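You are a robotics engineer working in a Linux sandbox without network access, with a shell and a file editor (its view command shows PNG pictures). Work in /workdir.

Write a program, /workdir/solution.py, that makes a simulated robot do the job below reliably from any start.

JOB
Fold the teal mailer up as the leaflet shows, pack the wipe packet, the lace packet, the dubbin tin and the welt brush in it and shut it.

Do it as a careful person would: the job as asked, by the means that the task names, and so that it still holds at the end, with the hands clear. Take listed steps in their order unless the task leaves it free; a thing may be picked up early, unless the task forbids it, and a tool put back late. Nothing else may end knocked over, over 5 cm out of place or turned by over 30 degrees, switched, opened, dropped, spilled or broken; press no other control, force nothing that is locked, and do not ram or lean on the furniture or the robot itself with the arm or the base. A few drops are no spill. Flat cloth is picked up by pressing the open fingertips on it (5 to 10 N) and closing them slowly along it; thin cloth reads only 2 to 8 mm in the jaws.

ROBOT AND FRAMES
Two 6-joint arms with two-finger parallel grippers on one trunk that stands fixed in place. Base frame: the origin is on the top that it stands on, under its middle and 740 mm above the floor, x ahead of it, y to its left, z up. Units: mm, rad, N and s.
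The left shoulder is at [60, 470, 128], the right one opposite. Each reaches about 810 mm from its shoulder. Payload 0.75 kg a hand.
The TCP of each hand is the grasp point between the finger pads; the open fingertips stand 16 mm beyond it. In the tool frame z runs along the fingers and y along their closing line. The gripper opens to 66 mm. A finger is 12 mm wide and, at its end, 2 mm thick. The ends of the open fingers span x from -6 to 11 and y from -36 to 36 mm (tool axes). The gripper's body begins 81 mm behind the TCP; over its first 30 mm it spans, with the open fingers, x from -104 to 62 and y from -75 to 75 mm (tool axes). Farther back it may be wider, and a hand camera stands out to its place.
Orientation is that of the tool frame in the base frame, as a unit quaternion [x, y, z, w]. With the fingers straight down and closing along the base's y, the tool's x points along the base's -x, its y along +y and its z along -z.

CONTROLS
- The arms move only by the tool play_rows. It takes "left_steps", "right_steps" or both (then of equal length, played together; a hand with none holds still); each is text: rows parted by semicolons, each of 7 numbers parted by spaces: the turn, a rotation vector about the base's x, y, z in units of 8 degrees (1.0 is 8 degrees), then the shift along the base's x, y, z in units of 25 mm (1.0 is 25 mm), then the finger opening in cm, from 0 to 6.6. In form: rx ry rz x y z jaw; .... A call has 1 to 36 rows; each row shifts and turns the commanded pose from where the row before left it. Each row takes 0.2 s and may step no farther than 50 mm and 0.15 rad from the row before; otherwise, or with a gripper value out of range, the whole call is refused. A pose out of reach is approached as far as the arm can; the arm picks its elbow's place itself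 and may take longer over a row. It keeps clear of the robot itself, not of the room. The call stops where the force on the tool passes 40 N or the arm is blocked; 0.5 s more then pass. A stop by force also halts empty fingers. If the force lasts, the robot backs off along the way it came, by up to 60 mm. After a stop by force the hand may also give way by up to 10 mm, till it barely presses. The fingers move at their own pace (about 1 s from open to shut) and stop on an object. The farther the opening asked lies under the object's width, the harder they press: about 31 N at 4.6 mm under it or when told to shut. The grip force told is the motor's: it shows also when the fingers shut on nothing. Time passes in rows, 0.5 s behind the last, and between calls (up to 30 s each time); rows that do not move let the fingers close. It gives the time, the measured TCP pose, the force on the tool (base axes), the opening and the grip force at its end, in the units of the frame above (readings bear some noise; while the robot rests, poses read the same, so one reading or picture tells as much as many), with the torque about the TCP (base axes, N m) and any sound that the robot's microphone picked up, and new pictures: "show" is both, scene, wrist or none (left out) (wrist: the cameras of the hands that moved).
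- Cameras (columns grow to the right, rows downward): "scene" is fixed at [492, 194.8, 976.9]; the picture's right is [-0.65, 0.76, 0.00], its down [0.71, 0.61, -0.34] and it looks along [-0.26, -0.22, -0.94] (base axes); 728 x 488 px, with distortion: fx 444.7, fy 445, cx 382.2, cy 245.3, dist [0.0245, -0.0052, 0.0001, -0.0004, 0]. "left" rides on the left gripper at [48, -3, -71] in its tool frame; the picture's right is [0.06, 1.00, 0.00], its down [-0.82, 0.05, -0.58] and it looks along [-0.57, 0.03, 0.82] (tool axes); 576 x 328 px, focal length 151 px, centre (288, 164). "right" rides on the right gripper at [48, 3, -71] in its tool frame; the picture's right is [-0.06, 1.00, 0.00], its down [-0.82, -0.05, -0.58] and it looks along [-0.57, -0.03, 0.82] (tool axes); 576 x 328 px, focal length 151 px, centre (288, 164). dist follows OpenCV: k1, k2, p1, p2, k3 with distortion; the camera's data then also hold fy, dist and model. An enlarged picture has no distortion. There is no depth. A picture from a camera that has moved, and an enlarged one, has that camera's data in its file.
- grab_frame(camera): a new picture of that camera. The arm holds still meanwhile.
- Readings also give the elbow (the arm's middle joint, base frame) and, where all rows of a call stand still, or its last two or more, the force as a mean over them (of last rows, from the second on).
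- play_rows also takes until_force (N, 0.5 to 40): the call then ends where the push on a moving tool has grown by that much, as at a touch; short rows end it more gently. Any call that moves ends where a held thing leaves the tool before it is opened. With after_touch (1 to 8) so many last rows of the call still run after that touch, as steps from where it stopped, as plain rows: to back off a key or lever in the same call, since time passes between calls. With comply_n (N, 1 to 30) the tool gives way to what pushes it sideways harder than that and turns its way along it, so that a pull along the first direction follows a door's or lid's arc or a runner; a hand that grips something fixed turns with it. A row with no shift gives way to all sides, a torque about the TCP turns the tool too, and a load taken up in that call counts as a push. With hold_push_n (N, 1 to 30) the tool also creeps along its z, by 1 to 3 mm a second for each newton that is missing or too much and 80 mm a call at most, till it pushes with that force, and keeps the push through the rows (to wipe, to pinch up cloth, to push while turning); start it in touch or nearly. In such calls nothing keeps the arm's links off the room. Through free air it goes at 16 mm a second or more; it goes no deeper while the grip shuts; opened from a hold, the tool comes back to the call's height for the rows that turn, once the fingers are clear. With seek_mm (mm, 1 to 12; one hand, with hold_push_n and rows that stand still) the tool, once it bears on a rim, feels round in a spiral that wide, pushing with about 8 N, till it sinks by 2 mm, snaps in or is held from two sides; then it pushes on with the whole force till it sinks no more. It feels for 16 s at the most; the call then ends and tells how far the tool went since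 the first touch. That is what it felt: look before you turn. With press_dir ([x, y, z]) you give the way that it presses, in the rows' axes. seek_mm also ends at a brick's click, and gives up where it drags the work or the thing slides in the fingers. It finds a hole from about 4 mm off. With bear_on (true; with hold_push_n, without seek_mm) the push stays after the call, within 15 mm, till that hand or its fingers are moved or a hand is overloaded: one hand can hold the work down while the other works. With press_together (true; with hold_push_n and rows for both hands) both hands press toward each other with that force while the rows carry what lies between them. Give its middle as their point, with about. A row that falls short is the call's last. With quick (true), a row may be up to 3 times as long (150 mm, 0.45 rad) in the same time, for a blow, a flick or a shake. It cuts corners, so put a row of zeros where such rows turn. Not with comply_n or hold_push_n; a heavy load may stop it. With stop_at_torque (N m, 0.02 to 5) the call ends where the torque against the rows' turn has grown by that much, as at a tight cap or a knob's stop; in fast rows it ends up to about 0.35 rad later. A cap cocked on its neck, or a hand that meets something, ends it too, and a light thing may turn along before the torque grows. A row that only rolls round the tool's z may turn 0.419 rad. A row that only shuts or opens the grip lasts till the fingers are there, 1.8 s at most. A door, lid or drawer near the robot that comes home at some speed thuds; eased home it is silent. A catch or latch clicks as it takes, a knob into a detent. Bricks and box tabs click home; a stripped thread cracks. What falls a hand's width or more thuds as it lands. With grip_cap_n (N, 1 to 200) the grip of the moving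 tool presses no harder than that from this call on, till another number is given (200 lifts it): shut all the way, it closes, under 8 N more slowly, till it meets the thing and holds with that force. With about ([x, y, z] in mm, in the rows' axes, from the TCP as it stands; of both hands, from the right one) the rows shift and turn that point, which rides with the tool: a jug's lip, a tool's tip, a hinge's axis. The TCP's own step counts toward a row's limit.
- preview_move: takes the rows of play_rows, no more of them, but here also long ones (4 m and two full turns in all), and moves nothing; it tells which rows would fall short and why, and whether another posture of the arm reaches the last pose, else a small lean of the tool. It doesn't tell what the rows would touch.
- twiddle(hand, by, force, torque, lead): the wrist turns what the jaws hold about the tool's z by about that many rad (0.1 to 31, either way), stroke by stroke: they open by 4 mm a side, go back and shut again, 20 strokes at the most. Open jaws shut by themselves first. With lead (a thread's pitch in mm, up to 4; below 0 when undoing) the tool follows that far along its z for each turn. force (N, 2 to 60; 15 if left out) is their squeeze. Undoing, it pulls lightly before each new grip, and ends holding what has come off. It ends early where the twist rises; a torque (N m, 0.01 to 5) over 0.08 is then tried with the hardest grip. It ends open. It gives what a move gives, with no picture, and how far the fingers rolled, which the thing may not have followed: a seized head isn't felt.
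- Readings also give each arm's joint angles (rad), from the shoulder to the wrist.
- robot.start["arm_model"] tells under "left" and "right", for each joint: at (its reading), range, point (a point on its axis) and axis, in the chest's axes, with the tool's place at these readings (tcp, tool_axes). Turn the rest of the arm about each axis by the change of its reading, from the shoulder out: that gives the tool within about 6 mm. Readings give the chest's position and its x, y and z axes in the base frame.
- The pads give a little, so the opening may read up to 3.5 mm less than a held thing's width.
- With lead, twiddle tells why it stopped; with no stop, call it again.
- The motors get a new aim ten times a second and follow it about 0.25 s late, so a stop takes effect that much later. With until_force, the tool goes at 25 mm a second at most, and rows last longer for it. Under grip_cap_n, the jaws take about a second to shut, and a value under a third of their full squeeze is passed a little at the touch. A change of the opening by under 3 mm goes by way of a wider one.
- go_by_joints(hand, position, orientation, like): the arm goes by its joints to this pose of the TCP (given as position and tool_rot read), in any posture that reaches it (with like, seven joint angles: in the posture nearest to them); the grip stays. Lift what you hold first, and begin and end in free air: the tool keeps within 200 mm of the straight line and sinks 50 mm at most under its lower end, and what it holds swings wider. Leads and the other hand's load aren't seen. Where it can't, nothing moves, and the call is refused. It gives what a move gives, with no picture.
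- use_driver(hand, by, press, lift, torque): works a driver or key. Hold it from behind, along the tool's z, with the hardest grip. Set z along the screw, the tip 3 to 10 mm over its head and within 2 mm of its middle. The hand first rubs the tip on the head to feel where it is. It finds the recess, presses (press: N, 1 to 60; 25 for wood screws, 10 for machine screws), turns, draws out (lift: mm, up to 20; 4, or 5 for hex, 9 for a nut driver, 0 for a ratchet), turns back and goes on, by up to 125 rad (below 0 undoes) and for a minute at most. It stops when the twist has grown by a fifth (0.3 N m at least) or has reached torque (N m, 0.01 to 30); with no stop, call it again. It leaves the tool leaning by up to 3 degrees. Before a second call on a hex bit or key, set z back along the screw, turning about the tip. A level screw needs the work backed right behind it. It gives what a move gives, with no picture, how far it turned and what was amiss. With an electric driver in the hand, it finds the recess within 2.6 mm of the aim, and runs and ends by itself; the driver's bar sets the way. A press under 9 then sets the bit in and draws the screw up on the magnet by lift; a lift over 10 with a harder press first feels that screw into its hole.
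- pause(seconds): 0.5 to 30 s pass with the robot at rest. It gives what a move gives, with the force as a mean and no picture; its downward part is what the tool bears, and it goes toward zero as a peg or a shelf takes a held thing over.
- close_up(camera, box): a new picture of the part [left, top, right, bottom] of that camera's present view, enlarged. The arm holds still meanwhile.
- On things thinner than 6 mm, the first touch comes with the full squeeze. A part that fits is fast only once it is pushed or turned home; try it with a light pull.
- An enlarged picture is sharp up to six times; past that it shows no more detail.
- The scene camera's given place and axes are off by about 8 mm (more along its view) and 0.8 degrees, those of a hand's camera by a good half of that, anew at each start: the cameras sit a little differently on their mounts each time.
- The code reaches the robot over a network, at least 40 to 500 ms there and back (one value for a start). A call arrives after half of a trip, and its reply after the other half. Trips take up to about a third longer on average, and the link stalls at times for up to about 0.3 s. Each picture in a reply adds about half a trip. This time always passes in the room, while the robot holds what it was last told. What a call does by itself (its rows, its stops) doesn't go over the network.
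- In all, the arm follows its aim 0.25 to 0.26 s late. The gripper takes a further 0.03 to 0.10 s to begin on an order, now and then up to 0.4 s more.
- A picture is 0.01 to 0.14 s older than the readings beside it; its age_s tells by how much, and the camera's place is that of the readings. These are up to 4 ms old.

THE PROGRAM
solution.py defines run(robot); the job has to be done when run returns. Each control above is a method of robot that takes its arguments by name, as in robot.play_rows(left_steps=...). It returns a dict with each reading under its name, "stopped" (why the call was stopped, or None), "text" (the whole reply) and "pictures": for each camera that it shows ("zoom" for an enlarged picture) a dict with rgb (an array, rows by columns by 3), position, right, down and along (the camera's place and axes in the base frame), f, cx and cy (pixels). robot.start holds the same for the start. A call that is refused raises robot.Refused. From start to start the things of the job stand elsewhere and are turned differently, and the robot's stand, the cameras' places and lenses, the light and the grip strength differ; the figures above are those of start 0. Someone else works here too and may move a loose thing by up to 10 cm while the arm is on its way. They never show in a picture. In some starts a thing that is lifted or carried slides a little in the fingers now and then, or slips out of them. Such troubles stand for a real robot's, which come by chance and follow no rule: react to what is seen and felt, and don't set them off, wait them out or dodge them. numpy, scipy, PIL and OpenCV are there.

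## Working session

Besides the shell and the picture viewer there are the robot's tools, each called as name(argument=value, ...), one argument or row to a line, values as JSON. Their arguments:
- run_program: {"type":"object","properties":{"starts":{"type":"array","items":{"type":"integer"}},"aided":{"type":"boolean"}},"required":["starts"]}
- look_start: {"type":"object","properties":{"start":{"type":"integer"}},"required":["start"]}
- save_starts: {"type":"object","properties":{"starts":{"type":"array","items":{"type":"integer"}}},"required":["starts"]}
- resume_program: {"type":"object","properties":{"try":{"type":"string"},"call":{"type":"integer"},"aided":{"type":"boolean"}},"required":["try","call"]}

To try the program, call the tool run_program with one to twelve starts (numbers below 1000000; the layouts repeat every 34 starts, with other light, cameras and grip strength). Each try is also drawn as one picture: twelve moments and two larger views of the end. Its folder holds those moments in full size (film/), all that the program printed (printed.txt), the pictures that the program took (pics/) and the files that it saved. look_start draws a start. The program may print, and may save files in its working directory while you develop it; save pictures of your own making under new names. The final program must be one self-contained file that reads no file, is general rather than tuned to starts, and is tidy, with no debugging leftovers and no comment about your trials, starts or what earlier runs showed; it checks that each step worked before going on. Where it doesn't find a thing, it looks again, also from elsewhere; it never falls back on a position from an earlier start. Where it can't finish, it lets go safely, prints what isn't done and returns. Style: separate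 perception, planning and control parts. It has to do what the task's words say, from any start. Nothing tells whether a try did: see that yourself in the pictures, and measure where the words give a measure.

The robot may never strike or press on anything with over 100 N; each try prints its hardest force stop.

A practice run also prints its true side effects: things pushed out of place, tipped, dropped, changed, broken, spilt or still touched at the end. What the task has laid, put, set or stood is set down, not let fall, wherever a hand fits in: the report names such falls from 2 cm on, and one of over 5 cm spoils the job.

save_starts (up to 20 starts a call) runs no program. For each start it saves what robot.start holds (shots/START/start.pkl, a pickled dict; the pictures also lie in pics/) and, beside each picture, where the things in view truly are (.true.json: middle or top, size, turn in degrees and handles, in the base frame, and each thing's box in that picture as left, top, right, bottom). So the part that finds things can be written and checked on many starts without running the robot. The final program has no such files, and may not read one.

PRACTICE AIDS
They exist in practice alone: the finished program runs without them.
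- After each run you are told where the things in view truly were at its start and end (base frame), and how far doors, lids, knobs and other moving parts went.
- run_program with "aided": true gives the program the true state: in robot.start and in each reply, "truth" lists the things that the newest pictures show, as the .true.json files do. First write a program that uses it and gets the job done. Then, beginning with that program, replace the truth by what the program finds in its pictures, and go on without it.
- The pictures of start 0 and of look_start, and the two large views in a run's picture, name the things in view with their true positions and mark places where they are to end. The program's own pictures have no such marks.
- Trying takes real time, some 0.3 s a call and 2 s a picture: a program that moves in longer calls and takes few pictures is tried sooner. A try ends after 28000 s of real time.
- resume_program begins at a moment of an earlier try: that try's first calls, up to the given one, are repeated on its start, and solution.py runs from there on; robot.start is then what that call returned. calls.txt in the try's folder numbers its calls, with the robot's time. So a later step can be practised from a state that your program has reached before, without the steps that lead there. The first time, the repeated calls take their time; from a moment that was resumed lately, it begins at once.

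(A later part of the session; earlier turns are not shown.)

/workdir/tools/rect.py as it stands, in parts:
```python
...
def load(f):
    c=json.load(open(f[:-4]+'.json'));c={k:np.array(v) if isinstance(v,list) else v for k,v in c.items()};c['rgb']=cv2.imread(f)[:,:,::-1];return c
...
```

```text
truly, at the end (base frame, mm): teal mailer middle [178.0, 5.0, 2.0], turned 85.0 degrees; teal mailer inside top [174.0, 5.0, 3.0], turned 85.0 degrees; lace packet middle [177.0, 36.0, 12.0], turned -6.0 degrees; teal mailer right wall top middle [187.0, 100.0, 63.0], turned to 88.3 degrees (shut 90.0, open 0.0); teal mailer left wall top middle [169.0, -90.0, 63.0], turned to 87.8 degrees (shut 90.0, open 0.0); teal mailer right outer wall middle [188.0, 103.0, 32.0], turned to 89.5 degrees (shut 90.0, open 0.0); teal mailer left front ear middle [204.0, -93.0, 33.0], turned to 89.5 degrees (shut 90.0, open 0.0); teal mailer right front ear middle [222.0, 96.0, 33.0], turned to 89.5 degrees (shut 90.0, open 0.0); teal mailer right inner wall middle [187.0, 96.0, 33.0], turned to 91.0 degrees (shut 90.0, open 0.0); teal mailer right back ear middle [152.0, 103.0, 33.0], turned to 89.5 degrees (shut 90.0, open 0.0); teal mailer left outer wall middle [169.0, -93.0, 32.0], turned to 89.5 degrees (shut 90.0, open 0.0); teal mailer left lid wing middle [163.0, -82.0, 39.0], turned to 88.9 degrees (shut 90.0, open 0.0); teal mailer left inner wall middle [170.0, -86.0, 33.0], turned to 91.5 degrees (shut 90.0, open 0.0); teal mailer left back ear middle [134.0, -87.0, 33.0], turned to 89.5 degrees (shut 90.0, open 0.0); teal mailer lid middle [171.0, 5.0, 62.0], turned to 96.2 degrees (shut 90.0, open 0.0); teal mailer tuck flap middle [231.0, 0.0, 35.0], turned to 82.2 degrees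 (shut 90.0, open 0.0)
truly, parts that move: teal mailer left front ear turns from 90 (shut) to 0 (open) degrees: -0 at the start, -77.1 to 131.8 on the way, 89.5 at the end; teal mailer left outer wall turns from 90 (shut) to 0 (open) degrees: -0 at the start, -0 to 90.4 on the way, 89.5 at the end; teal mailer left wall top turns from 90 (shut) to 0 (open) degrees: 0 at the start, 0 to 88.3 on the way, 87.8 at the end; teal mailer left inner wall turns from 90 (shut) to 0 (open) degrees: 0 at the start, 0 to 110.9 on the way, 91.5 at the end; teal mailer right front ear turns from 90 (shut) to 0 (open) degrees: -0 at the start, -77.1 to 129.8 on the way, 89.5 at the end; teal mailer front wall turns from 90 (shut) to 0 (open) degrees: 0 at the start, 0 to 161 on the way, 85.6 at the end; teal mailer right wall top turns from 90 (shut) to 0 (open) degrees: 0 at the start, 0 to 97.6 on the way, 88.3 at the end; teal mailer right outer wall turns from 90 (shut) to 0 (open) degrees: -0 at the start, -0 to 90.2 on the way, 89.5 at the end

start 3078: the program ran to its end; ended at 1103 s after 650 calls; force stops 0; side effects: none; picture: runs/083_start3078/film.png
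truly, at the start (base frame, mm): teal mailer middle [289.0, 8.0, 2.0], turned 99.0 degrees; wipe packet middle [277.0, 293.0, 9.0], turned -133.0 degrees; teal mailer inside top [285.0, 7.0, 3.0], turned 99.0 degrees; lace packet middle [131.0, 318.0, 9.0], turned -166.0 degrees; dubbin tin middle [6.0, -180.0, 9.0], turned 13.0 degrees; welt brush middle [228.0, -330.0, 10.0], turned -113.0 degrees; teal mailer left outer wall middle [308.0, -119.0, 2.0], turned to -0.0 degrees (shut 90.0, open 0.0); teal mailer left wall top middle [314.0, -153.0, 2.0], turned to 0.0 degrees (shut 90.0, open 0.0); teal mailer left front ear middle [394.0, -98.0, 2.0], turned to -0.0 degrees (shut 90.0, open 0.0); teal mailer left inner wall middle [319.0, -186.0, 2.0], turned to 0.0 degrees (shut 90.0, open 0.0); teal mailer left back ear middle [220.0, -125.0, 2.0], turned to 0.0 degrees (shut 90.0, open 0.0); teal mailer right wall top middle [264.0, 169.0, 2.0], turned to 0.0 degrees (shut 90.0, open 0.0); teal mailer right outer wall middle [269.0, 136.0, 2.0], turned to -0.0 degrees (shut 90.0, open 0.0); teal mailer right inner wall middle [259.0, 202.0, 2.0], turned to 0.0 degrees (shut 90.0, open 0.0); teal mailer right front ear middle [358.0, 141.0, 2.0], turned to -0.0 degrees (shut 90.0, open 0.0); teal mailer front wall middle [377.0, 22.0, 2.0], turned to 0.0 degrees (shut 90.0, open 0.0)
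truly, at the end (base frame, mm): teal mailer middle [180.0, 7.0, 2.0], turned 84.0 degrees; wipe packet middle [172.0, -24.0, 12.0], turned 173.0 degrees; teal mailer right wall top middle [191.0, 102.0, 63.0], turned to 89.1 degrees (shut 90.0, open 0.0); teal mailer left wall top middle [170.0, -87.0, 63.0], turned to 88.8 degrees (shut 90.0, open 0.0); teal mailer right outer wall middle [192.0, 105.0, 32.0], turned to 89.5 degrees (shut 90.0, open 0.0); teal mailer left front ear middle [205.0, -91.0, 33.0], turned to 89.5 degrees (shut 90.0, open 0.0); teal mailer right back ear middle [156.0, 106.0, 33.0], turned to 89.5 degrees (shut 90.0, open 0.0); teal mailer right inner wall middle [191.0, 98.0, 33.0], turned to 90.2 degrees (shut 90.0, open 0.0); teal mailer right front ear middle [226.0, 98.0, 33.0], turned to 89.5 degrees (shut 90.0, open 0.0); teal mailer left outer wall middle [169.0, -91.0, 32.0], turned to 89.5 degrees (shut 90.0, open 0.0); teal mailer left lid wing middle [164.0, -79.0, 39.0], turned to 88.9 degrees (shut 90.0, open 0.0); teal mailer left inner wall middle [170.0, -83.0, 33.0], turned to 90.5 degrees (shut 90.0, open 0.0); teal mailer left back ear middle [134.0, -83.0, 33.0], turned to 89.5 degrees (shut 90.0, open 0.0); teal mailer lid middle [173.0, 8.0, 62.0], turned to 96.2 degrees (shut 90.0, open 0.0); teal mailer tuck flap middle [233.0, 1.0, 34.0], turned to 82.2 degrees (shut 90.0, open 0.0); teal mailer front wall middle [242.0, 0.0, 32.0], turned to 85.2 degrees (shut 90.0, open 0.0)
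truly, parts that move: teal mailer left outer wall turns from 90 (shut) to 0 (open) degrees: -0 at the start, -0 to 90.3 on the way, 89.5 at the end; teal mailer left wall top turns from 90 (shut) to 0 (open) degrees: 0 at the start, 0 to 89.2 on the way, 88.8 at the end; teal mailer left front ear turns from 90 (shut) to 0 (open) degrees: -0 at the start, -77.2 to 130.4 on the way, 89.5 at the end; teal mailer left inner wall turns from 90 (shut) to 0 (open) degrees: 0 at the start, 0 to 110.6 on the way, 90.5 at the end; teal mailer left back ear turns from 90 (shut) to 0 (open) degrees: 0 at the start, 0 to 91.4 on the way, 89.5 at the end; teal mailer right wall top turns from 90 (shut) to 0 (open) degrees: 0 at the start, 0 to 96.2 on the way, 89.1 at the end; teal mailer right outer wall turns from 90 (shut) to 0 (open) degrees: -0 at the start, -0 to 90.4 on the way, 89.5 at the end; teal mailer right inner wall turns from 90 (shut) to 0 (open) degrees: 0 at the start, 0 to 109.6 on the way, 90.2 at the end

start 3079: the program ran to its end; ended at 1062 s after 630 calls; force stops 0; side effects: none; picture: runs/083_start3079/film.png
truly, at the start (base frame, mm): teal mailer middle [234.0, -26.0, 2.0], turned 71.0 degrees; wipe packet middle [199.0, 356.0, 9.0], turned 120.0 degrees; teal mailer inside top [230.0, -25.0, 3.0], turned 71.0 degrees; lace packet middle [184.0, 219.0, 9.0], turned 28.0 degrees; dubbin tin middle [353.0, -344.0, 9.0], turned -88.0 degrees; welt brush middle [105.0, -315.0, 10.0], turned -50.0 degrees; teal mailer right front ear middle [357.0, 59.0, 2.0], turned to -0.0 degrees (shut 90.0, open 0.0); teal mailer right wall top middle [288.0, 127.0, 2.0], turned to 0.0 degrees (shut 90.0, open 0.0); teal mailer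 right outer wall middle [277.0, 95.0, 2.0], turned to -0.0 degrees (shut 90.0, open 0.0); teal mailer right inner wall middle [299.0, 159.0, 2.0], turned to 0.0 degrees (shut 90.0, open 0.0); teal mailer right back ear middle [191.0, 117.0, 2.0], turned to 0.0 degrees (shut 90.0, open 0.0); teal mailer front wall middle [318.0, -56.0, 2.0], turned to 0.0 degrees (shut 90.0, open 0.0); teal mailer left front ear middle [276.0, -170.0, 2.0], turned to -0.0 degrees (shut 90.0, open 0.0); teal mailer left outer wall middle [191.0, -148.0, 2.0], turned to -0.0 degrees (shut 90.0, open 0.0); teal mailer left wall top middle [179.0, -180.0, 2.0], turned to 0.0 degrees (shut 90.0, open 0.0); teal mailer back wall middle [149.0, 3.0, 2.0], turned to -0.0 degrees (shut 90.0, open 0.0)
truly, at the end (base frame, mm): teal mailer middle [176.0, -1.0, 2.0], turned 86.0 degrees; wipe packet middle [169.0, -34.0, 12.0], turned 176.0 degrees; teal mailer left wall top middle [170.0, -96.0, 63.0], turned to 87.7 degrees (shut 90.0, open 0.0); teal mailer right wall top middle [182.0, 94.0, 63.0], turned to 88.2 degrees (shut 90.0, open 0.0); teal mailer left front ear middle [205.0, -98.0, 33.0], turned to 89.5 degrees (shut 90.0, open 0.0); teal mailer left outer wall middle [170.0, -99.0, 32.0], turned to 89.5 degrees (shut 90.0, open 0.0); teal mailer right outer wall middle [182.0, 97.0, 32.0], turned to 89.5 degrees (shut 90.0, open 0.0); teal mailer right front ear middle [216.0, 92.0, 33.0], turned to 89.5 degrees (shut 90.0, open 0.0); teal mailer left inner wall middle [170.0, -92.0, 33.0], turned to 91.6 degrees (shut 90.0, open 0.0); teal mailer left lid wing middle [163.0, -88.0, 38.0], turned to 88.9 degrees (shut 90.0, open 0.0); teal mailer right lid wing middle [174.0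, 87.0, 38.0], turned to 88.9 degrees (shut 90.0, open 0.0); teal mailer right inner wall middle [181.0, 90.0, 33.0], turned to 91.1 degrees (shut 90.0, open 0.0); teal mailer right back ear middle [146.0, 96.0, 33.0], turned to 89.5 degrees (shut 90.0, open 0.0); teal mailer left back ear middle [134.0, -94.0, 33.0], turned to 89.5 degrees (shut 90.0, open 0.0); teal mailer lid middle [168.0, 0.0, 61.0], turned to 97.0 degrees (shut 90.0, open 0.0); teal mailer tuck flap middle [228.0, -4.0, 33.0], turned to 81.6 degrees (shut 90.0, open 0.0)
truly, parts that move: teal mailer right front ear turns from 90 (shut) to 0 (open) degrees: -0 at the start, -77.7 to 133.5 on the way, 89.5 at the end; teal mailer right wall top turns from 90 (shut) to 0 (open) degrees: 0 at the start, 0 to 97.1 on the way, 88.2 at the end; teal mailer right outer wall turns from 90 (shut) to 0 (open) degrees: -0 at the start, -0 to 90 on the way, 89.5 at the end; teal mailer right inner wall turns from 90 (shut) to 0 (open) degrees: 0 at the start, 0 to 110.2 on the way, 91.1 at the end; teal mailer right back ear turns from 90 (shut) to 0 (open) degrees: 0 at the start, 0 to 89.7 on the way, 89.5 at the end; teal mailer front wall turns from 90 (shut) to 0 (open) degrees: 0 at the start, 0 to 161.3 on the way, 85.9 at the end; teal mailer left front ear turns from 90 (shut) to 0 (open) degrees: -0 at the start, -77.8 to 141.2 on the way, 89.5 at the end; teal mailer left outer wall turns from 90 (shut) to 0 (open) degrees: -0 at the start, -0 to 90 on the way, 89.5 at the end

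start 3080: the program ran to its end; ended at 972 s after 648 calls; force stops 0; side effects: none; picture: runs/083_start3080/film.png
truly, at the start (base frame, mm): teal mailer middle [189.0, -17.0, 2.0], turned 96.0 degrees; wipe packet middle [223.0, 309.0, 9.0], turned 165.0 degrees; teal mailer inside top [185.0, -17.0, 3.0], turned 96.0 degrees; lace packet middle [367.0, 195.0, 9.0], turned -14.0 degrees; dubbin tin middle [107.0, -268.0, 9.0], turned 3.0 degrees; welt brush middle [321.0, -311.0, 10.0], turned 112.0 degrees; teal mailer right front ear middle [265.0, 112.0, 2.0], turned to -0.0 degrees (shut 90.0, open 0.0); teal mailer front wall middle [278.0, -8.0, 2.0], turned to 0.0 degrees (shut 90.0, open 0.0); teal mailer left front ear middle [289.0, -129.0, 2.0], turned to -0.0 degrees (shut 90.0, open 0.0); teal mailer left wall top middle [205.0, -179.0, 2.0], turned to 0.0 degrees (shut 90.0, open 0.0); teal mailer left inner wall middle [209.0, -212.0, 2.0], turned to 0.0 degrees (shut 90.0, open 0.0); teal mailer right outer wall middle [177.0, 112.0, 2.0], turned to -0.0 degrees (shut 90.0, open 0.0); teal mailer left outer wall middle [202.0, -145.0, 2.0], turned to -0.0 degrees (shut 90.0, open 0.0); teal mailer right wall top middle [174.0, 145.0, 2.0], turned to 0.0 degrees (shut 90.0, open 0.0); teal mailer right inner wall middle [170.0, 178.0, 2.0], turned to 0.0 degrees (shut 90.0, open 0.0); teal mailer left back ear middle [113.0, -146.0, 2.0], turned to 0.0 degrees (shut 90.0, open 0.0)
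truly, at the end (base frame, mm): teal mailer middle [175.0, 2.0, 2.0], turned 84.0 degrees; wipe packet middle [166.0, -28.0, 12.0], turned 174.0 degrees; teal mailer inside top [171.0, 3.0, 3.0], turned 84.0 degrees; lace packet middle [173.0, 31.0, 12.0], turned -5.0 degrees; teal mailer right wall top middle [185.0, 97.0, 63.0], turned to 89.0 degrees (shut 90.0, open 0.0); teal mailer left wall top middle [165.0, -92.0, 63.0], turned to 88.6 degrees (shut 90.0, open 0.0); teal mailer left front ear middle [200.0, -96.0, 33.0], turned to 89.5 degrees (shut 90.0, open 0.0); teal mailer right outer wall middle [185.0, 101.0, 32.0], turned to 89.5 degrees (shut 90.0, open 0.0); teal mailer left outer wall middle [165.0, -96.0, 32.0], turned to 89.5 degrees (shut 90.0, open 0.0); teal mailer right front ear middle [220.0, 93.0, 33.0], turned to 89.5 degrees (shut 90.0, open 0.0); teal mailer right inner wall middle [185.0, 93.0, 33.0], turned to 90.3 degrees (shut 90.0, open 0.0); teal mailer right back ear middle [150.0, 101.0, 33.0], turned to 89.5 degrees (shut 90.0, open 0.0); teal mailer left lid wing middle [159.0, -84.0, 40.0], turned to 88.9 degrees (shut 90.0, open 0.0); teal mailer left inner wall middle [165.0, -88.0, 33.0], turned to 90.7 degrees (shut 90.0, open 0.0); teal mailer left back ear middle [129.0, -88.0, 33.0], turned to 89.5 degrees (shut 90.0, open 0.0); teal mailer lid middle [168.0, 3.0, 62.0], turned to 95.5 degrees (shut 90.0, open 0.0)
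truly, parts that move: teal mailer right front ear turns from 90 (shut) to 0 (open) degrees: -0 at the start, -77.7 to 131.3 on the way, 89.5 at the end; teal mailer front wall turns from 90 (shut) to 0 (open) degrees: 0 at the start, 0 to 161.2 on the way, 85.5 at the end; teal mailer left front ear turns from 90 (shut) to 0 (open) degrees: -0 at the start, -77.7 to 139.6 on the way, 89.5 at the end; teal mailer left wall top turns from 90 (shut) to 0 (open) degrees: 0 at the start, 0 to 89 on the way, 88.6 at the end; teal mailer left inner wall turns from 90 (shut) to 0 (open) degrees: 0 at the start, 0 to 110.8 on the way, 90.7 at the end; teal mailer right outer wall turns from 90 (shut) to 0 (open) degrees: -0 at the start, -0 to 90.2 on the way, 89.5 at the end; teal mailer left outer wall turns from 90 (shut) to 0 (open) degrees: -0 at the start, -0 to 90.1 on the way, 89.5 at the end; teal mailer right wall top turns from 90 (shut) to 0 (open) degrees: 0 at the start, 0 to 97.8 on the way, 89 at the end

start 3081: the program ran to its end; ended at 795 s after 590 calls; force stops 0; side effects: none; picture: runs/083_start3081/film.png
truly, at the start (base frame, mm): teal mailer middle [286.0, -2.0, 2.0], turned 84.0 degrees; wipe packet middle [301.0, 316.0, 9.0], turned -1.0 degrees; teal mailer inside top [282.0, -1.0, 3.0], turned 84.0 degrees; lace packet middle [109.0, 263.0, 9.0], turned 36.0 degrees; dubbin tin middle [262.0, -320.0, 9.0], turned -93.0 degrees; welt brush middle [163.0, -262.0, 10.0], turned 28.0 degrees; teal mailer left front ear middle [360.0, -132.0, 2.0], turned to -0.0 degrees (shut 90.0, open 0.0); teal mailer left wall top middle [268.0, -164.0, 2.0], turned to 0.0 degrees (shut 90.0, open 0.0); teal mailer left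 inner wall middle [264.0, -197.0, 2.0], turned to 0.0 degrees (shut 90.0, open 0.0); teal mailer left outer wall middle [272.0, -130.0, 2.0], turned to -0.0 degrees (shut 90.0, open 0.0); teal mailer right outer wall middle [300.0, 126.0, 2.0], turned to -0.0 degrees (shut 90.0, open 0.0); teal mailer right wall top middle [304.0, 160.0, 2.0], turned to 0.0 degrees (shut 90.0, open 0.0); teal mailer right front ear middle [387.0, 109.0, 2.0], turned to -0.0 degrees (shut 90.0, open 0.0); teal mailer right inner wall middle [308.0, 193.0, 2.0], turned to 0.0 degrees (shut 90.0, open 0.0); teal mailer front wall middle [375.0, -12.0, 2.0], turned to 0.0 degrees (shut 90.0, open 0.0); teal mailer right back ear middle [212.0, 128.0, 2.0], turned to 0.0 degrees (shut 90.0, open 0.0)
truly, at the end (base frame, mm): teal mailer middle [171.0, 0.0, 2.0], turned 83.0 degrees; wipe packet middle [161.0, -31.0, 12.0], turned -7.0 degrees; teal mailer inside top [167.0, 0.0, 3.0], turned 83.0 degrees; lace packet middle [168.0, 30.0, 12.0], turned 174.0 degrees; teal mailer right wall top middle [182.0, 94.0, 63.0], turned to 89.2 degrees (shut 90.0, open 0.0); teal mailer left wall top middle [160.0, -95.0, 63.0], turned to 88.7 degrees (shut 90.0, open 0.0); teal mailer right outer wall middle [182.0, 98.0, 32.0], turned to 89.5 degrees (shut 90.0, open 0.0); teal mailer left front ear middle [195.0, -99.0, 33.0], turned to 89.5 degrees (shut 90.0, open 0.0); teal mailer right lid wing middle [174.0, 87.0, 38.0], turned to 89.0 degrees (shut 90.0, open 0.0); teal mailer right front ear middle [217.0, 90.0, 33.0], turned to 89.5 degrees (shut 90.0, open 0.0); teal mailer right back ear middle [146.0, 98.0, 33.0], turned to 89.5 degrees (shut 90.0, open 0.0); teal mailer right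 inner wall middle [182.0, 91.0, 33.0], turned to 90.1 degrees (shut 90.0, open 0.0); teal mailer left outer wall middle [159.0, -98.0, 32.0], turned to 89.5 degrees (shut 90.0, open 0.0); teal mailer left inner wall middle [160.0, -91.0, 33.0], turned to 90.6 degrees (shut 90.0, open 0.0); teal mailer left lid wing middle [153.0, -86.0, 38.0], turned to 89.0 degrees (shut 90.0, open 0.0); teal mailer left back ear middle [124.0, -91.0, 33.0], turned to 89.5 degrees (shut 90.0, open 0.0)
truly, parts that move: teal mailer left front ear turns from 90 (shut) to 0 (open) degrees: -0 at the start, -77.5 to 131.9 on the way, 89.5 at the end; teal mailer left wall top turns from 90 (shut) to 0 (open) degrees: 0 at the start, 0 to 89.1 on the way, 88.7 at the end; teal mailer left inner wall turns from 90 (shut) to 0 (open) degrees: 0 at the start, 0 to 111.5 on the way, 90.6 at the end; teal mailer left outer wall turns from 90 (shut) to 0 (open) degrees: -0 at the start, -0 to 90 on the way, 89.5 at the end; teal mailer right outer wall turns from 90 (shut) to 0 (open) degrees: -0 at the start, -0 to 90 on the way, 89.5 at the end; teal mailer right wall top turns from 90 (shut) to 0 (open) degrees: 0 at the start, 0 to 98.1 on the way, 89.2 at the end; teal mailer right front ear turns from 90 (shut) to 0 (open) degrees: -0 at the start, -77.1 to 139.1 on the way, 89.5 at the end; teal mailer right inner wall turns from 90 (shut) to 0 (open) degrees: 0 at the start, 0 to 105.7 on the way, 90.1 at the end

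start 3082: the program ran to its end; ended at 872 s after 640 calls; force stops 0; side effects: none; picture: runs/083_start3082/film.png
truly, at the start (base frame, mm): teal mailer middle [227.0, 24.0, 2.0], turned 89.0 degrees; wipe packet middle [171.0, 365.0, 9.0], turned -3.0 degrees; teal mailer inside top [223.0, 24.0, 3.0], turned 89.0 degrees; lace packet middle [76.0, 231.0, 9.0], turned 176.0 degrees; dubbin tin middle [207.0, -303.0, 9.0], turned 172.0 degrees; welt brush middle [114.0, -223.0, 10.0], turned -89.0 degrees; teal mailer left front ear middle [313.0, -99.0, 2.0], turned to -0.0 degrees (shut 90.0, open 0.0); teal mailer left outer wall middle [224.0, -105.0, 2.0], turned to -0.0 degrees (shut 90.0, open 0.0); teal mailer front wall middle [316.0, 22.0, 2.0], turned to 0.0 degrees (shut 90.0, open 0.0); teal mailer left wall top middle [224.0, -139.0, 2.0], turned to 0.0 degrees (shut 90.0, open 0.0); teal mailer left inner wall middle [223.0, -172.0, 2.0], turned to 0.0 degrees (shut 90.0, open 0.0); teal mailer left back ear middle [136.0, -96.0, 2.0], turned to 0.0 degrees (shut 90.0, open 0.0); teal mailer right front ear middle [317.0, 143.0, 2.0], turned to -0.0 degrees (shut 90.0, open 0.0); teal mailer right wall top middle [230.0, 186.0, 2.0], turned to 0.0 degrees (shut 90.0, open 0.0); teal mailer right inner wall middle [231.0, 220.0, 2.0], turned to 0.0 degrees (shut 90.0, open 0.0); teal mailer back wall middle [137.0, 25.0, 2.0], turned to -0.0 degrees (shut 90.0, open 0.0)
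truly, at the end (base frame, mm): teal mailer middle [169.0, -4.0, 2.0], turned 84.0 degrees; wipe packet middle [163.0, -34.0, 12.0], turned -6.0 degrees; teal mailer inside top [165.0, -4.0, 3.0], turned 84.0 degrees; teal mailer left wall top middle [159.0, -99.0, 63.0], turned to 88.3 degrees (shut 90.0, open 0.0); teal mailer right wall top middle [180.0, 91.0, 63.0], turned to 88.5 degrees (shut 90.0, open 0.0); teal mailer left front ear middle [194.0, -103.0, 33.0], turned to 89.5 degrees (shut 90.0, open 0.0); teal mailer left outer wall middle [159.0, -102.0, 32.0], turned to 89.5 degrees (shut 90.0, open 0.0); teal mailer left lid wing middle [153.0, -90.0, 41.0], turned to 88.9 degrees (shut 90.0, open 0.0); teal mailer right outer wall middle [180.0, 94.0, 32.0], turned to 89.5 degrees (shut 90.0, open 0.0); teal mailer left inner wall middle [159.0, -95.0, 33.0], turned to 91.0 degrees (shut 90.0, open 0.0); teal mailer right lid wing middle [173.0, 83.0, 41.0], turned to 88.9 degrees (shut 90.0, open 0.0); teal mailer right front ear middle [215.0, 87.0, 33.0], turned to 89.5 degrees (shut 90.0, open 0.0); teal mailer right inner wall middle [179.0, 87.0, 33.0], turned to 90.8 degrees (shut 90.0, open 0.0); teal mailer right back ear middle [144.0, 94.0, 33.0], turned to 89.5 degrees (shut 90.0, open 0.0); teal mailer left back ear middle [123.0, -95.0, 33.0], turned to 89.5 degrees (shut 90.0, open 0.0); teal mailer lid middle [162.0, -3.0, 63.0], turned to 94.9 degrees (shut 90.0, open 0.0)
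truly, parts that move: teal mailer left front ear turns from 90 (shut) to 0 (open) degrees: -0 at the start, -76.4 to 139.1 on the way, 89.5 at the end; teal mailer left outer wall turns from 90 (shut) to 0 (open) degrees: -0 at the start, -0 to 90 on the way, 89.5 at the end; teal mailer front wall turns from 90 (shut) to 0 (open) degrees: 0 at the start, 0 to 160.9 on the way, 84.7 at the end; teal mailer left wall top turns from 90 (shut) to 0 (open) degrees: 0 at the start, 0 to 88.5 on the way, 88.3 at the end; teal mailer left inner wall turns from 90 (shut) to 0 (open) degrees: 0 at the start, 0 to 111.2 on the way, 91 at the end; teal mailer left back ear turns from 90 (shut) to 0 (open) degrees: 0 at the start, 0 to 92.9 on the way, 89.5 at the end; teal mailer right front ear turns from 90 (shut) to 0 (open) degrees: -0 at the start, -76.4 to 143.3 on the way, 89.5 at the end; teal mailer right wall top turns from 90 (shut) to 0 (open) degrees: 0 at the start, 0 to 97.3 on the way, 88.5 at the end

start 3083: the program ran to its end; ended at 867 s after 617 calls; force stops 0; side effects: none; picture: runs/083_start3083/film.png
truly, at the start (base frame, mm): teal mailer middle [228.0, 7.0, 2.0], turned 88.0 degrees; wipe packet middle [173.0, 325.0, 9.0], turned 32.0 degrees; teal mailer inside top [224.0, 7.0, 3.0], turned 88.0 degrees; lace packet middle [69.0, 249.0, 9.0], turned -11.0 degrees; dubbin tin middle [171.0, -372.0, 9.0], turned -29.0 degrees; welt brush middle [247.0, -301.0, 10.0], turned 85.0 degrees; teal mailer left outer wall middle [224.0, -122.0, 2.0], turned to -0.0 degrees (shut 90.0, open 0.0); teal mailer left front ear middle [313.0, -117.0, 2.0], turned to -0.0 degrees (shut 90.0, open 0.0); teal mailer left wall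 top middle [223.0, -156.0, 2.0], turned to 0.0 degrees (shut 90.0, open 0.0); teal mailer left inner wall middle [222.0, -190.0, 2.0], turned to 0.0 degrees (shut 90.0, open 0.0); teal mailer left back ear middle [136.0, -112.0, 2.0], turned to 0.0 degrees (shut 90.0, open 0.0); teal mailer front wall middle [317.0, 4.0, 2.0], turned to 0.0 degrees (shut 90.0, open 0.0); teal mailer back wall middle [138.0, 9.0, 2.0], turned to -0.0 degrees (shut 90.0, open 0.0); teal mailer right front ear middle [320.0, 125.0, 2.0], turned to -0.0 degrees (shut 90.0, open 0.0); teal mailer right outer wall middle [232.0, 135.0, 2.0], turned to -0.0 degrees (shut 90.0, open 0.0); teal mailer right wall top middle [233.0, 169.0, 2.0], turned to 0.0 degrees (shut 90.0, open 0.0)
truly, at the end (base frame, mm): teal mailer middle [171.0, 1.0, 2.0], turned 85.0 degrees; wipe packet middle [163.0, -29.0, 12.0], turned -6.0 degrees; teal mailer inside top [167.0, 2.0, 3.0], turned 85.0 degrees; teal mailer right wall top middle [179.0, 96.0, 63.0], turned to 89.1 degrees (shut 90.0, open 0.0); teal mailer left wall top middle [162.0, -94.0, 63.0], turned to 88.7 degrees (shut 90.0, open 0.0); teal mailer right outer wall middle [179.0, 99.0, 32.0], turned to 89.5 degrees (shut 90.0, open 0.0); teal mailer left front ear middle [197.0, -97.0, 32.0], turned to 89.5 degrees (shut 90.0, open 0.0); teal mailer right lid wing middle [172.0, 89.0, 41.0], turned to 88.9 degrees (shut 90.0, open 0.0); teal mailer left outer wall middle [162.0, -97.0, 32.0], turned to 89.5 degrees (shut 90.0, open 0.0); teal mailer right front ear middle [214.0, 93.0, 32.0], turned to 89.5 degrees (shut 90.0, open 0.0); teal mailer right inner wall middle [179.0, 92.0, 33.0], turned to 90.2 degrees (shut 90.0, open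 0.0); teal mailer right back ear middle [143.0, 99.0, 33.0], turned to 89.5 degrees (shut 90.0, open 0.0); teal mailer left lid wing middle [157.0, -85.0, 41.0], turned to 88.9 degrees (shut 90.0, open 0.0); teal mailer left inner wall middle [163.0, -90.0, 33.0], turned to 90.6 degrees (shut 90.0, open 0.0); teal mailer left back ear middle [127.0, -90.0, 33.0], turned to 89.5 degrees (shut 90.0, open 0.0); teal mailer lid middle [163.0, 2.0, 63.0], turned to 94.7 degrees (shut 90.0, open 0.0)
truly, parts that move: teal mailer left outer wall turns from 90 (shut) to 0 (open) degrees: -0 at the start, -0.1 to 90.1 on the way, 89.5 at the end; teal mailer left front ear turns from 90 (shut) to 0 (open) degrees: -0 at the start, -78 to 142.6 on the way, 89.5 at the end; teal mailer left wall top turns from 90 (shut) to 0 (open) degrees: 0 at the start, 0 to 89.1 on the way, 88.7 at the end; teal mailer left inner wall turns from 90 (shut) to 0 (open) degrees: 0 at the start, 0 to 110.7 on the way, 90.6 at the end; teal mailer left back ear turns from 90 (shut) to 0 (open) degrees: 0 at the start, 0 to 94.1 on the way, 89.5 at the end; teal mailer front wall turns from 90 (shut) to 0 (open) degrees: 0 at the start, 0 to 161.3 on the way, 86.6 at the end; teal mailer back wall turns from 90 (shut) to 0 (open) degrees: -0 at the start, -0.4 to 88.2 on the way, 84.3 at the end; teal mailer right front ear turns from 90 (shut) to 0 (open) degrees: -0 at the start, -78 to 133.2 on the way, 89.5 at the end
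```

```bash
cd /workdir; for d in runs/083_*; do echo == $d; grep -vE "^ |^STEP|^END|^DONE" $d/log.txt | cut -c1-130 | uniq -c; done; tools/sl 083 3074 1 "wipe" | cut -c1-120; tools/sl 083 3074 12 | head -14 | cut -c1-150; tools/sl 083 3075 16 | tail -8| cut -c1-170; tools/sl 083 3075 17 | head -16 | cut -c1-170
```

```text
== runs/083_start3072
      1 raise the back wall and roll the left side in: test fault
== runs/083_start3073
      1 raise the back wall and roll the left side in: test fault stopped in row 3 (left hand): the force on the tool changed by as much a
== runs/083_start3074
      1 roll the right side in: test fault
      1 pack the wipe packet: stopped in row 3 (left hand): the force on the tool passed its limit at 61 N (the readings are from after th
      1 pack the wipe packet: stopped in row 3 (left hand): the force on the tool passed its limit at 46 N (the readings are from after th
      1 pack the wipe packet: stopped in row 3 (left hand): the force on the tool passed its limit at 52 N (the readings are from after th
      1 pack the wipe packet: stopped in row 3 (left hand): the force on the tool passed its limit at 46 N (the readings are from after th
      1 pack the wipe packet: stopped in row 3 (left hand): the force on the tool passed its limit at 58 N (the readings are from after th
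      1 GAVE UP at 12 pack the wipe packet
== runs/083_start3075
      1 roll the right side in: test fault stopped in row 3 (right hand): the force on the tool changed by as much as was asked; the comma
      2 fold the wings in: the wings are not inside
      1 fold the wings in: the left hand closed to 0.0 mm
      1 fold the wings in: the left hand closed to 0.1 mm
      1 fold the wings in: stopped in row 1 (left hand): the force on the tool passed its limit at 40 N (the readings are from after the s
      1 GAVE UP at 17 fold the wings in
== runs/083_start3076
      1 raise the back wall and roll the left side in: test fault
== runs/083_start3077
== runs/083_start3078
== runs/083_start3079
== runs/083_start3080
      1 pack the wipe packet: stopped in row 18 (left hand): the held thing left the tool; the commanded pose is now the measured one
== runs/083_start3081
== runs/083_start3082
== runs/083_start3083
 SPOT v18 wipe packet f0 0.83 (64 278 0) true (68 279 9) dyaw 0 tilt 0
 SPOT v19 wipe packet f0 0.11 (244 618 0) true (68 279 9) dyaw -17 tilt 0
 SPOT v20 wipe packet f0 0.12 (364 49 0) true (68 279 9) dyaw -16 tilt 0
STEP 12 pack the wipe packet #443 t625
 LOOK36 #446 (247 7 -4) err(-6.8 0.9 -0.1) agree 0.60
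 grasp:1646 #450 l(0 95 30) e(0 -0 -0) F(2 -2 -1) w36 | (254 6 2) -4 
 grasp:1647 #451 l(1 94 30) e(1 -1 0) F(1 -0 0) w8 | (254 5 2) -4 
 LOOK37 #460 (171 -1 0) err(-7.1 0.4 0.3) agree 0.86
 SPOT v137 wipe packet f0 0.90 (62 279 0) true (68 279 9) dyaw 0 tilt 0
 SPOT v138 wipe packet f0 0.70 (118 324 0) true (124 324 9) dyaw 0 tilt 0
 SPOT v139 wipe packet f0 0.90 (117 323 0) true (124 324 9) dyaw 0 tilt 0
  STOP stopped in row 3 (left hand): the force on the tool passed its limit a
pack the wipe packet: stopped in row 3 (left hand): the force on the tool passed its limit at 61 N (the readings are from after the stop); the command
 release:1669 #485 l(-52 324 20) e(0 1 2) F(-0 -1 0) w66 | (178 -1 2) 0 
 release:1669 #490 r(93 -251 192) e(1 0 1) F(-1 -0 -1) w66
 LOOK38 #496 (171 -1 0) err(-6.6 0.4 0.3) agree 0.85
 SPOT v143 wipe packet f0 0.69 (119 323 0) true (124 324 9) dyaw 1 tilt 0
 crease_tuck:2076 #530 l(30 96 30) e(-0 1 -0) F(-2 2 23) w8
 LOOK40 #534 (171 -0 1) err(-1.6 -0.5 0.5) agree 0.46 outer-=99/40 top-=81/48 inner-=99/64
 grasp:1646 #539 r(-82 -63 202) e(0 0 2) F(0 3 -1) w40
 grasp:1647 #540 r(-83 -63 202) e(-1 0 2) F(2 8 -1) w2
 crease_tuck:2080 #542 r(-58 -62 193) e(2 1 2) F(-0 -1 0) w2 | (172 1 2) 0  lid=0 tuck=60
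 crease_tuck:2081 #543 r(-58 -61 192) e(2 2 1) F(1 1 -1) w30 tuck=58
 crease_tuck:2082 #544 r(-29 -109 211) e(-0 0 -3) F(0 1 -2) w30
 LOOK41 #551 (171 -1 0) err(-1.3 -1.0 0.1) agree 0.62 lid=0/0 tuck=57/58 outer-=100/40 top-=81/48 inner-=99/64
STEP 17 fold the wings in #551 t795
 LOOK42 #554 (171 -1 0) err(-1.4 -1.0 0.0) agree 0.62 lid=0/0 wing+=-1/0 outer-=100/40 top-=81/48 inner-=99/64 wing-=0/1
 fold_wings:2100 #559 l(-73 121 139) e(0 0 1) F(0 -1 -2) w40 r(-74 -120 138) e(-1 1 -1) F(0 0 2) w40 | (172 0 2) 0 
 fold_wings:2101 #560 l(-74 121 140) e(-0 1 2) F(2 1 1) w2 r(-74 -120 136) e(-1 1 -2) F(0 -2 4) w2 | (173 0 2) 0 
 fold_wings:2105 #561 l(-23 111 129) e(-1 0 -0) F(-2 -0 3) w2 r(-23 -111 126) e(-0 -0 -4) F(-1 -1 6) w2 | (172 0 4) 0 2 bear-=89 inner+=93 inner-=69 outer-=42 top+=86 top
 fold_wings:2106 #562 l(-14 86 128) e(1 1 -1) F(-2 2 4) w2 r(-13 -85 124) e(3 -1 -4) F(-1 0 6) w2 | (172 0 2) 0  fear-=103 lid=23 wing+=93 wing-=91
 fold_wings:2107 #563 l(-5 84 121) e(-14 -3 23) F(-7 4 30) w2 r(-4 -81 117) e(-13 5 19) F(-4 3 30) w2 fear-=108 inner-=104 top-=15 wing+=96 wing-=97
 fold_wings:2108 #564 l(10 87 107) e(1 -1 8) F(0 -1 2) w14 r(8 -87 100) e(-1 1 1) F(2 2 2) w14 | (175 -4 2) -1  fear-=90 inner-=76 outer-=52 top-=42 wing+=65 wing-=52
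 fold_wings:2109 #565 l(46 140 159) e(-2 -1 -4) F(4 -3 -1) w14 r(50 -143 156) e(1 -2 -7) F(3 2 -0) w14
 LOOK43 #569 (173 -5 -1) err(-2.1 -1.4 0.3) agree 0.62 lid=24/23 top+=81/86 inner+=99/93 wing+=66/65 outer-=100/52 top-=81/42 inner-=99/76 wing-=53/52
fold the wings in: the wings are not inside
 release:1669 #570 l(24 256 188) e(0 0 -2) F(3 -1 1) w66
 release:1669 #573 r(32 -244 189) e(2 0 -1) F(1 1 1) w65
 LOOK44 #578 (173 -5 -1) err(-2.1 -1.4 0.3) agree 0.66 lid=24/24 top+=81/86 inner+=99/93 wing+=66/65 outer-=100/52 top-=81/42 inner-=99/76 wing-=54/52
 fold_wings:2100 #583 l(-13 101 124) e(-0 0 -1) F(0 -0 1) w40 r(-16 -108 127) e(-0 -1 0) F(3 2 -1) w39
 fold_wings:2101 #584 l(-14 101 124) e(-1 0 -1) F(-0 -1 1) w2 r(-16 -107 127) e(-0 -0 -0) F(2 4 0) w2 | (174 -5 2) -1 
```

```bash
cd /workdir; tools/sl 083 3075 11 | tail -n +6 | cut -c1-150; tools/sl 083 3074 11 | tail -n +6 | grep -E "LOOK|roll_side|HEARD"| cut -c1-150; python3 - <<'EOF'
import pickle,numpy as np
V=pickle.load(open('/workdir/runs/083_start3074/views.pkl','rb'))['views']
for i in (137,138,139):
    v=V[i];print(i,v['by'],{n:(t['centre'],t['yaw'],t['size']) for n,t in v['truth'].items() if 'packet' in n},np.round(v['tool'][1][0][:3,3]),np.round(v['tool'][1][0][:3,2],2))
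EOF
```

```text
 LOOK32 #366 (236 -1 1) err(-1.7 -0.2 0.2) agree 0.79 inner-=-2/5
 roll_side:1893 #371 r(-1 -182 52) e(-1 -0 -0) F(0 0 1) w66 | (238 0 2) 1 
 roll_side:1894 #372 r(-0 -88 26) e(-0 3 4) F(3 4 3) w20 bear-=89 inner-=75 outer-=89 top-=89
 squeeze_side:1873 #373 r(-0 -89 25) e(-0 6 5) F(-1 -0 3) w23
 squeeze_side:1874 #374 r(0 -93 25) e(0 2 5) F(-1 -4 7) w8 inner-=111 top-=69
  STOP stopped in row 3 (right hand): the force on the tool changed by as muc
roll the right side in: test fault stopped in row 3 (right hand): the force on the tool changed by as much as was asked; the commanded pose now lies o
 release:1669 #376 l(0 95 32) e(-0 -1 1) F(0 0 -1) w23
 release:1669 #381 r(-1 -93 26) e(-1 -0 1) F(-1 0 -2) w22 inner-=109
 LOOK33 #388 (236 -1 1) err(-1.7 -1.3 0.3) agree 0.85 outer-=91/90 top-=81/70 inner-=99/109
 LOOK32 #392 (233 1 1) err(-6.5 0.4 -0.3) agree 0.71
 roll_side:1893 #397 r(-1 -181 52) e(-1 0 -0) F(-0 0 1) w66
 roll_side:1894 #398 r(-0 -89 24) e(-0 2 3) F(1 1 2) w19 bear-=89 inner-=81 outer-=89 top-=85
 LOOK33 #412 (246 6 -4) err(-6.7 0.5 0.5) agree 0.72 outer-=52/50 top-=46/48 inner-=45/46
 LOOK34 #422 (246 8 -4) err(-6.5 1.0 -0.2) agree 0.58
 roll_side:1893 #426 r(-0 -181 52) e(-0 0 -0) F(2 2 -2) w66
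 roll_side:1894 #427 r(-0 -90 21) e(-0 1 -0) F(1 6 -1) w23 inner-=83 outer-=89 top-=82
  HEARD click, click
 roll_side:1899 #435 r(-1 -93 24) e(-1 2 4) F(-1 -0 -1) w26
 roll_side:1900 #436 r(-1 -95 89) e(-1 -0 -1) F(0 1 -2) w26
 LOOK35 #443 (247 7 -4) err(-6.8 0.8 -0.1) agree 0.61 back=84/84 outer-=90/90 top-=81/80 inner-=99/100
137 close_look {'wipe packet': ([68.0, 279.0, 9.0], -85.0, [70.0, 48.0, 17.0]), 'lace packet': ([189.0, 319.0, 9.0], 0.0, [75.0, 40.0, 17.0])} [ 67. 275.  60.] [-0.2   0.17 -0.97]
138 close_look {'wipe packet': ([124.0, 324.0, 9.0], -85.0, [70.0, 48.0, 17.0]), 'lace packet': ([189.0, 319.0, 9.0], 0.0, [75.0, 40.0, 17.0])} [119. 321.  64.] [-0.19  0.17 -0.97]
139 close_look {'wipe packet': ([124.0, 324.0, 9.0], -85.0, [70.0, 48.0, 17.0]), 'lace packet': ([189.0, 319.0, 9.0], 0.0, [75.0, 40.0, 17.0])} [119. 319.  61.] [-0.02  0.25 -0.97]
```

```bash
cd /workdir; sed -n '/    def draw(self, thing)/,$p' src/6_planning.py; ls tools; sed -n 1,40p tools/L.py | cut -c1-200; sed -n '/^class Thing/,/^def things_to/p' src/4_things.py
```

```text
    def draw(self, thing):
        """For a thing that cannot be taken where it lies: the frame in which to press on it, and the step to slide it by."""

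        def merit(step):
            moved = thing.moved(pose(step) @ thing.place)
            beyond_edge = max(0, moved.outline()[:, 0].max() - max(335, thing.outline()[:, 0].max()))
            return min(max(map(self.clearance, moved.frames())), 20) + 0.5 * min(self.room(moved), 25) - 3 * beyond_edge

        steps = [length * turn(UP, heading) @ EX for length in (45, 70) for heading in np.radians(np.arange(0, 360, 20))]
        frames = thing.frames(any_way=True)
        for step in sorted(steps, key=merit, reverse=True):
            frame = max(frames, key=lambda frame: min(self.clearance(frame), self.clearance(pose(step) @ frame)))
            if self.reaches(frame) and self.reaches(pose(step) @ frame):
                return frame, step
        raise Trouble(f"the {thing.name} is out of reach")

    def carrying(self, start, goal):
        """The way round the arm's foot from one frame to another, low over the table."""
        side, first, last = self.arm.side, self.polar(start), self.polar(goal)
        options = product((150, 175, 210, 250), (1.7, 1.45, 1.2, 0.9), (0, 0.4, 0.9, 1.5))
        detours = [(distance, -side * bearing, side * turned) for distance, bearing, turned in options]
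        routes = [np.r_[np.linspace(first, via, 5)[1:], np.linspace(via, last, 5)[1:]] for via in [(first + last) / 2] + detours]

        def merit(route):
            length = np.abs(np.diff(np.r_[[first], route], axis=0)).sum(0) @ [1, 200, 100]
            return min(min(self.clearance(self.framed(*point)) for point in route), 8) - 0.01 * length

        return [over(self.framed(*point), CARRY_HEIGHT) for point in max(routes, key=merit)]

    def parking_place(self, thing, areas):
        """The nearest place out of the areas at which the hand can set a thing down, and take it again beside the open lid."""
        side, later = self.arm.side, replace(self, obstacle=OPEN_LID)
        spots = [planar(x, side * y, yaw) for x in range(0, 301, 20) for y in range(220, 501, 20) for yaw in np.radians([0, -45 * side, 45 * side])]
        for place in sorted(spots, key=lambda place: np.linalg.norm(place[:2, 3] - thing.place[:2, 3])):
            parked = thing.moved(place)
            if later.clearance(place) > 12 and room_around(parked, areas) > 25 and self.room(parked) > 35 and self.reaches(place):
                return place
        raise Trouble(f"there is no room to put the {thing.name} aside")
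L.py
a.py
a2.py
b.py
c.py
dry.py
dry2.py
e1.py
ed1.py
ed2.py
ed3.py
ed4.py
ed5.py
fric.py
lay.py
margins.py
mast.py
mkset.py
mkset2.py
mont.py
rect.py
sag.py
sl
stiff.py
stiff2.py
stiff3.py
sub.py
t1.py
t2.py
t3.py
t4.py
t5.py
t6.py
t7.py
t8.py
t9.py
t_col.py
t_colplot.py
t_faces.py
t_faces2.py
t_fall.py
t_false.py
t_find.py
t_look.py
t_reach.py
t_replay.py
t_show.py
t_spot.py
t_v.py
t_wing.py
unused.py
"""from L import * : the program's parts + helpers for offline tests"""
import sys,json,pickle,glob,time,os
sys.path[:0]=['/workdir','/workdir/tools']
for _f in sorted(glob.glob('/workdir/src/*.py')): exec(compile(open(_f).read(),_f,'exec'))
from mont import mont
np.set_printoptions(precision=1,suppress=True,linewidth=200)
def shot(n): return pickle.load(open(f'/workdir/shots/{n}/start.pkl','rb'))
def shot_truth(n):
    T={}
    for f in glob.glob(f'/workdir/shots/{n}/pics/*.true.json'): T.update({t['name']:t for t in json.load(open(f))['things']})
    return T
def load_pic(png):
    d=json.load(open(png[:-4]+'.json'));d['rgb']=cv2.imread(png)[...,::-1].copy();return d
def run_views(d):
    """views of a dev run, with their recorded poses"""
    D=pickle.load(open(d+'/views.pkl','rb'));files=[f for f in sorted(glob.glob(d+'/pics/*.png'),key=lambda f:int(os.path.basename(f).split('_')[0])) if '/000_' not in f]
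    files=files[len(files)-len(D['views']):]
    for r,f in zip(D['views'],files): r['file']=f
    return D
def view_of(r):
    v=View(load_pic(r['file']));v.pose=r['pose'];return v
class Thing:
    """A thing to be packed; its place is the frame under its middle, with X along its length.

    The first of its faces is its top; the others show when it has fallen.
    """

    def __init__(self, name, *faces):
        self.name, self.faces = name, faces
        self.face, self.place = faces[0], None
        self.lifts = 0  # how often the fingers have gone for it since it was last set down

    @property
    def size(self):
        return self.face.size

    @property
    def inside(self):
        """Whether it lies in the box rather than on the table."""
        return self.place[2, 3] >= CARD

    @property
    def top(self):
        return self.place[2, 3] + self.size[2]

    def moved(self, place):
        twin = copy(self)
        twin.place = place
        return twin

    def outline(self, margin=0.0):
        corners = np.array([[1, 1, 0], [-1, 1, 0], [-1, -1, 0], [1, -1, 0]])
        return put(self.place, corners * (np.array(self.size) / 2 + margin))

    def frames(self, any_way=False):
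        """The frames in which it looks the same as in its own, or those turned any way."""
        return [self.place @ planar(0, 0, yaw) for yaw in np.radians(np.arange(0, 360, 15 if any_way or self.face.round else 180))]


def things_to_pack():
```

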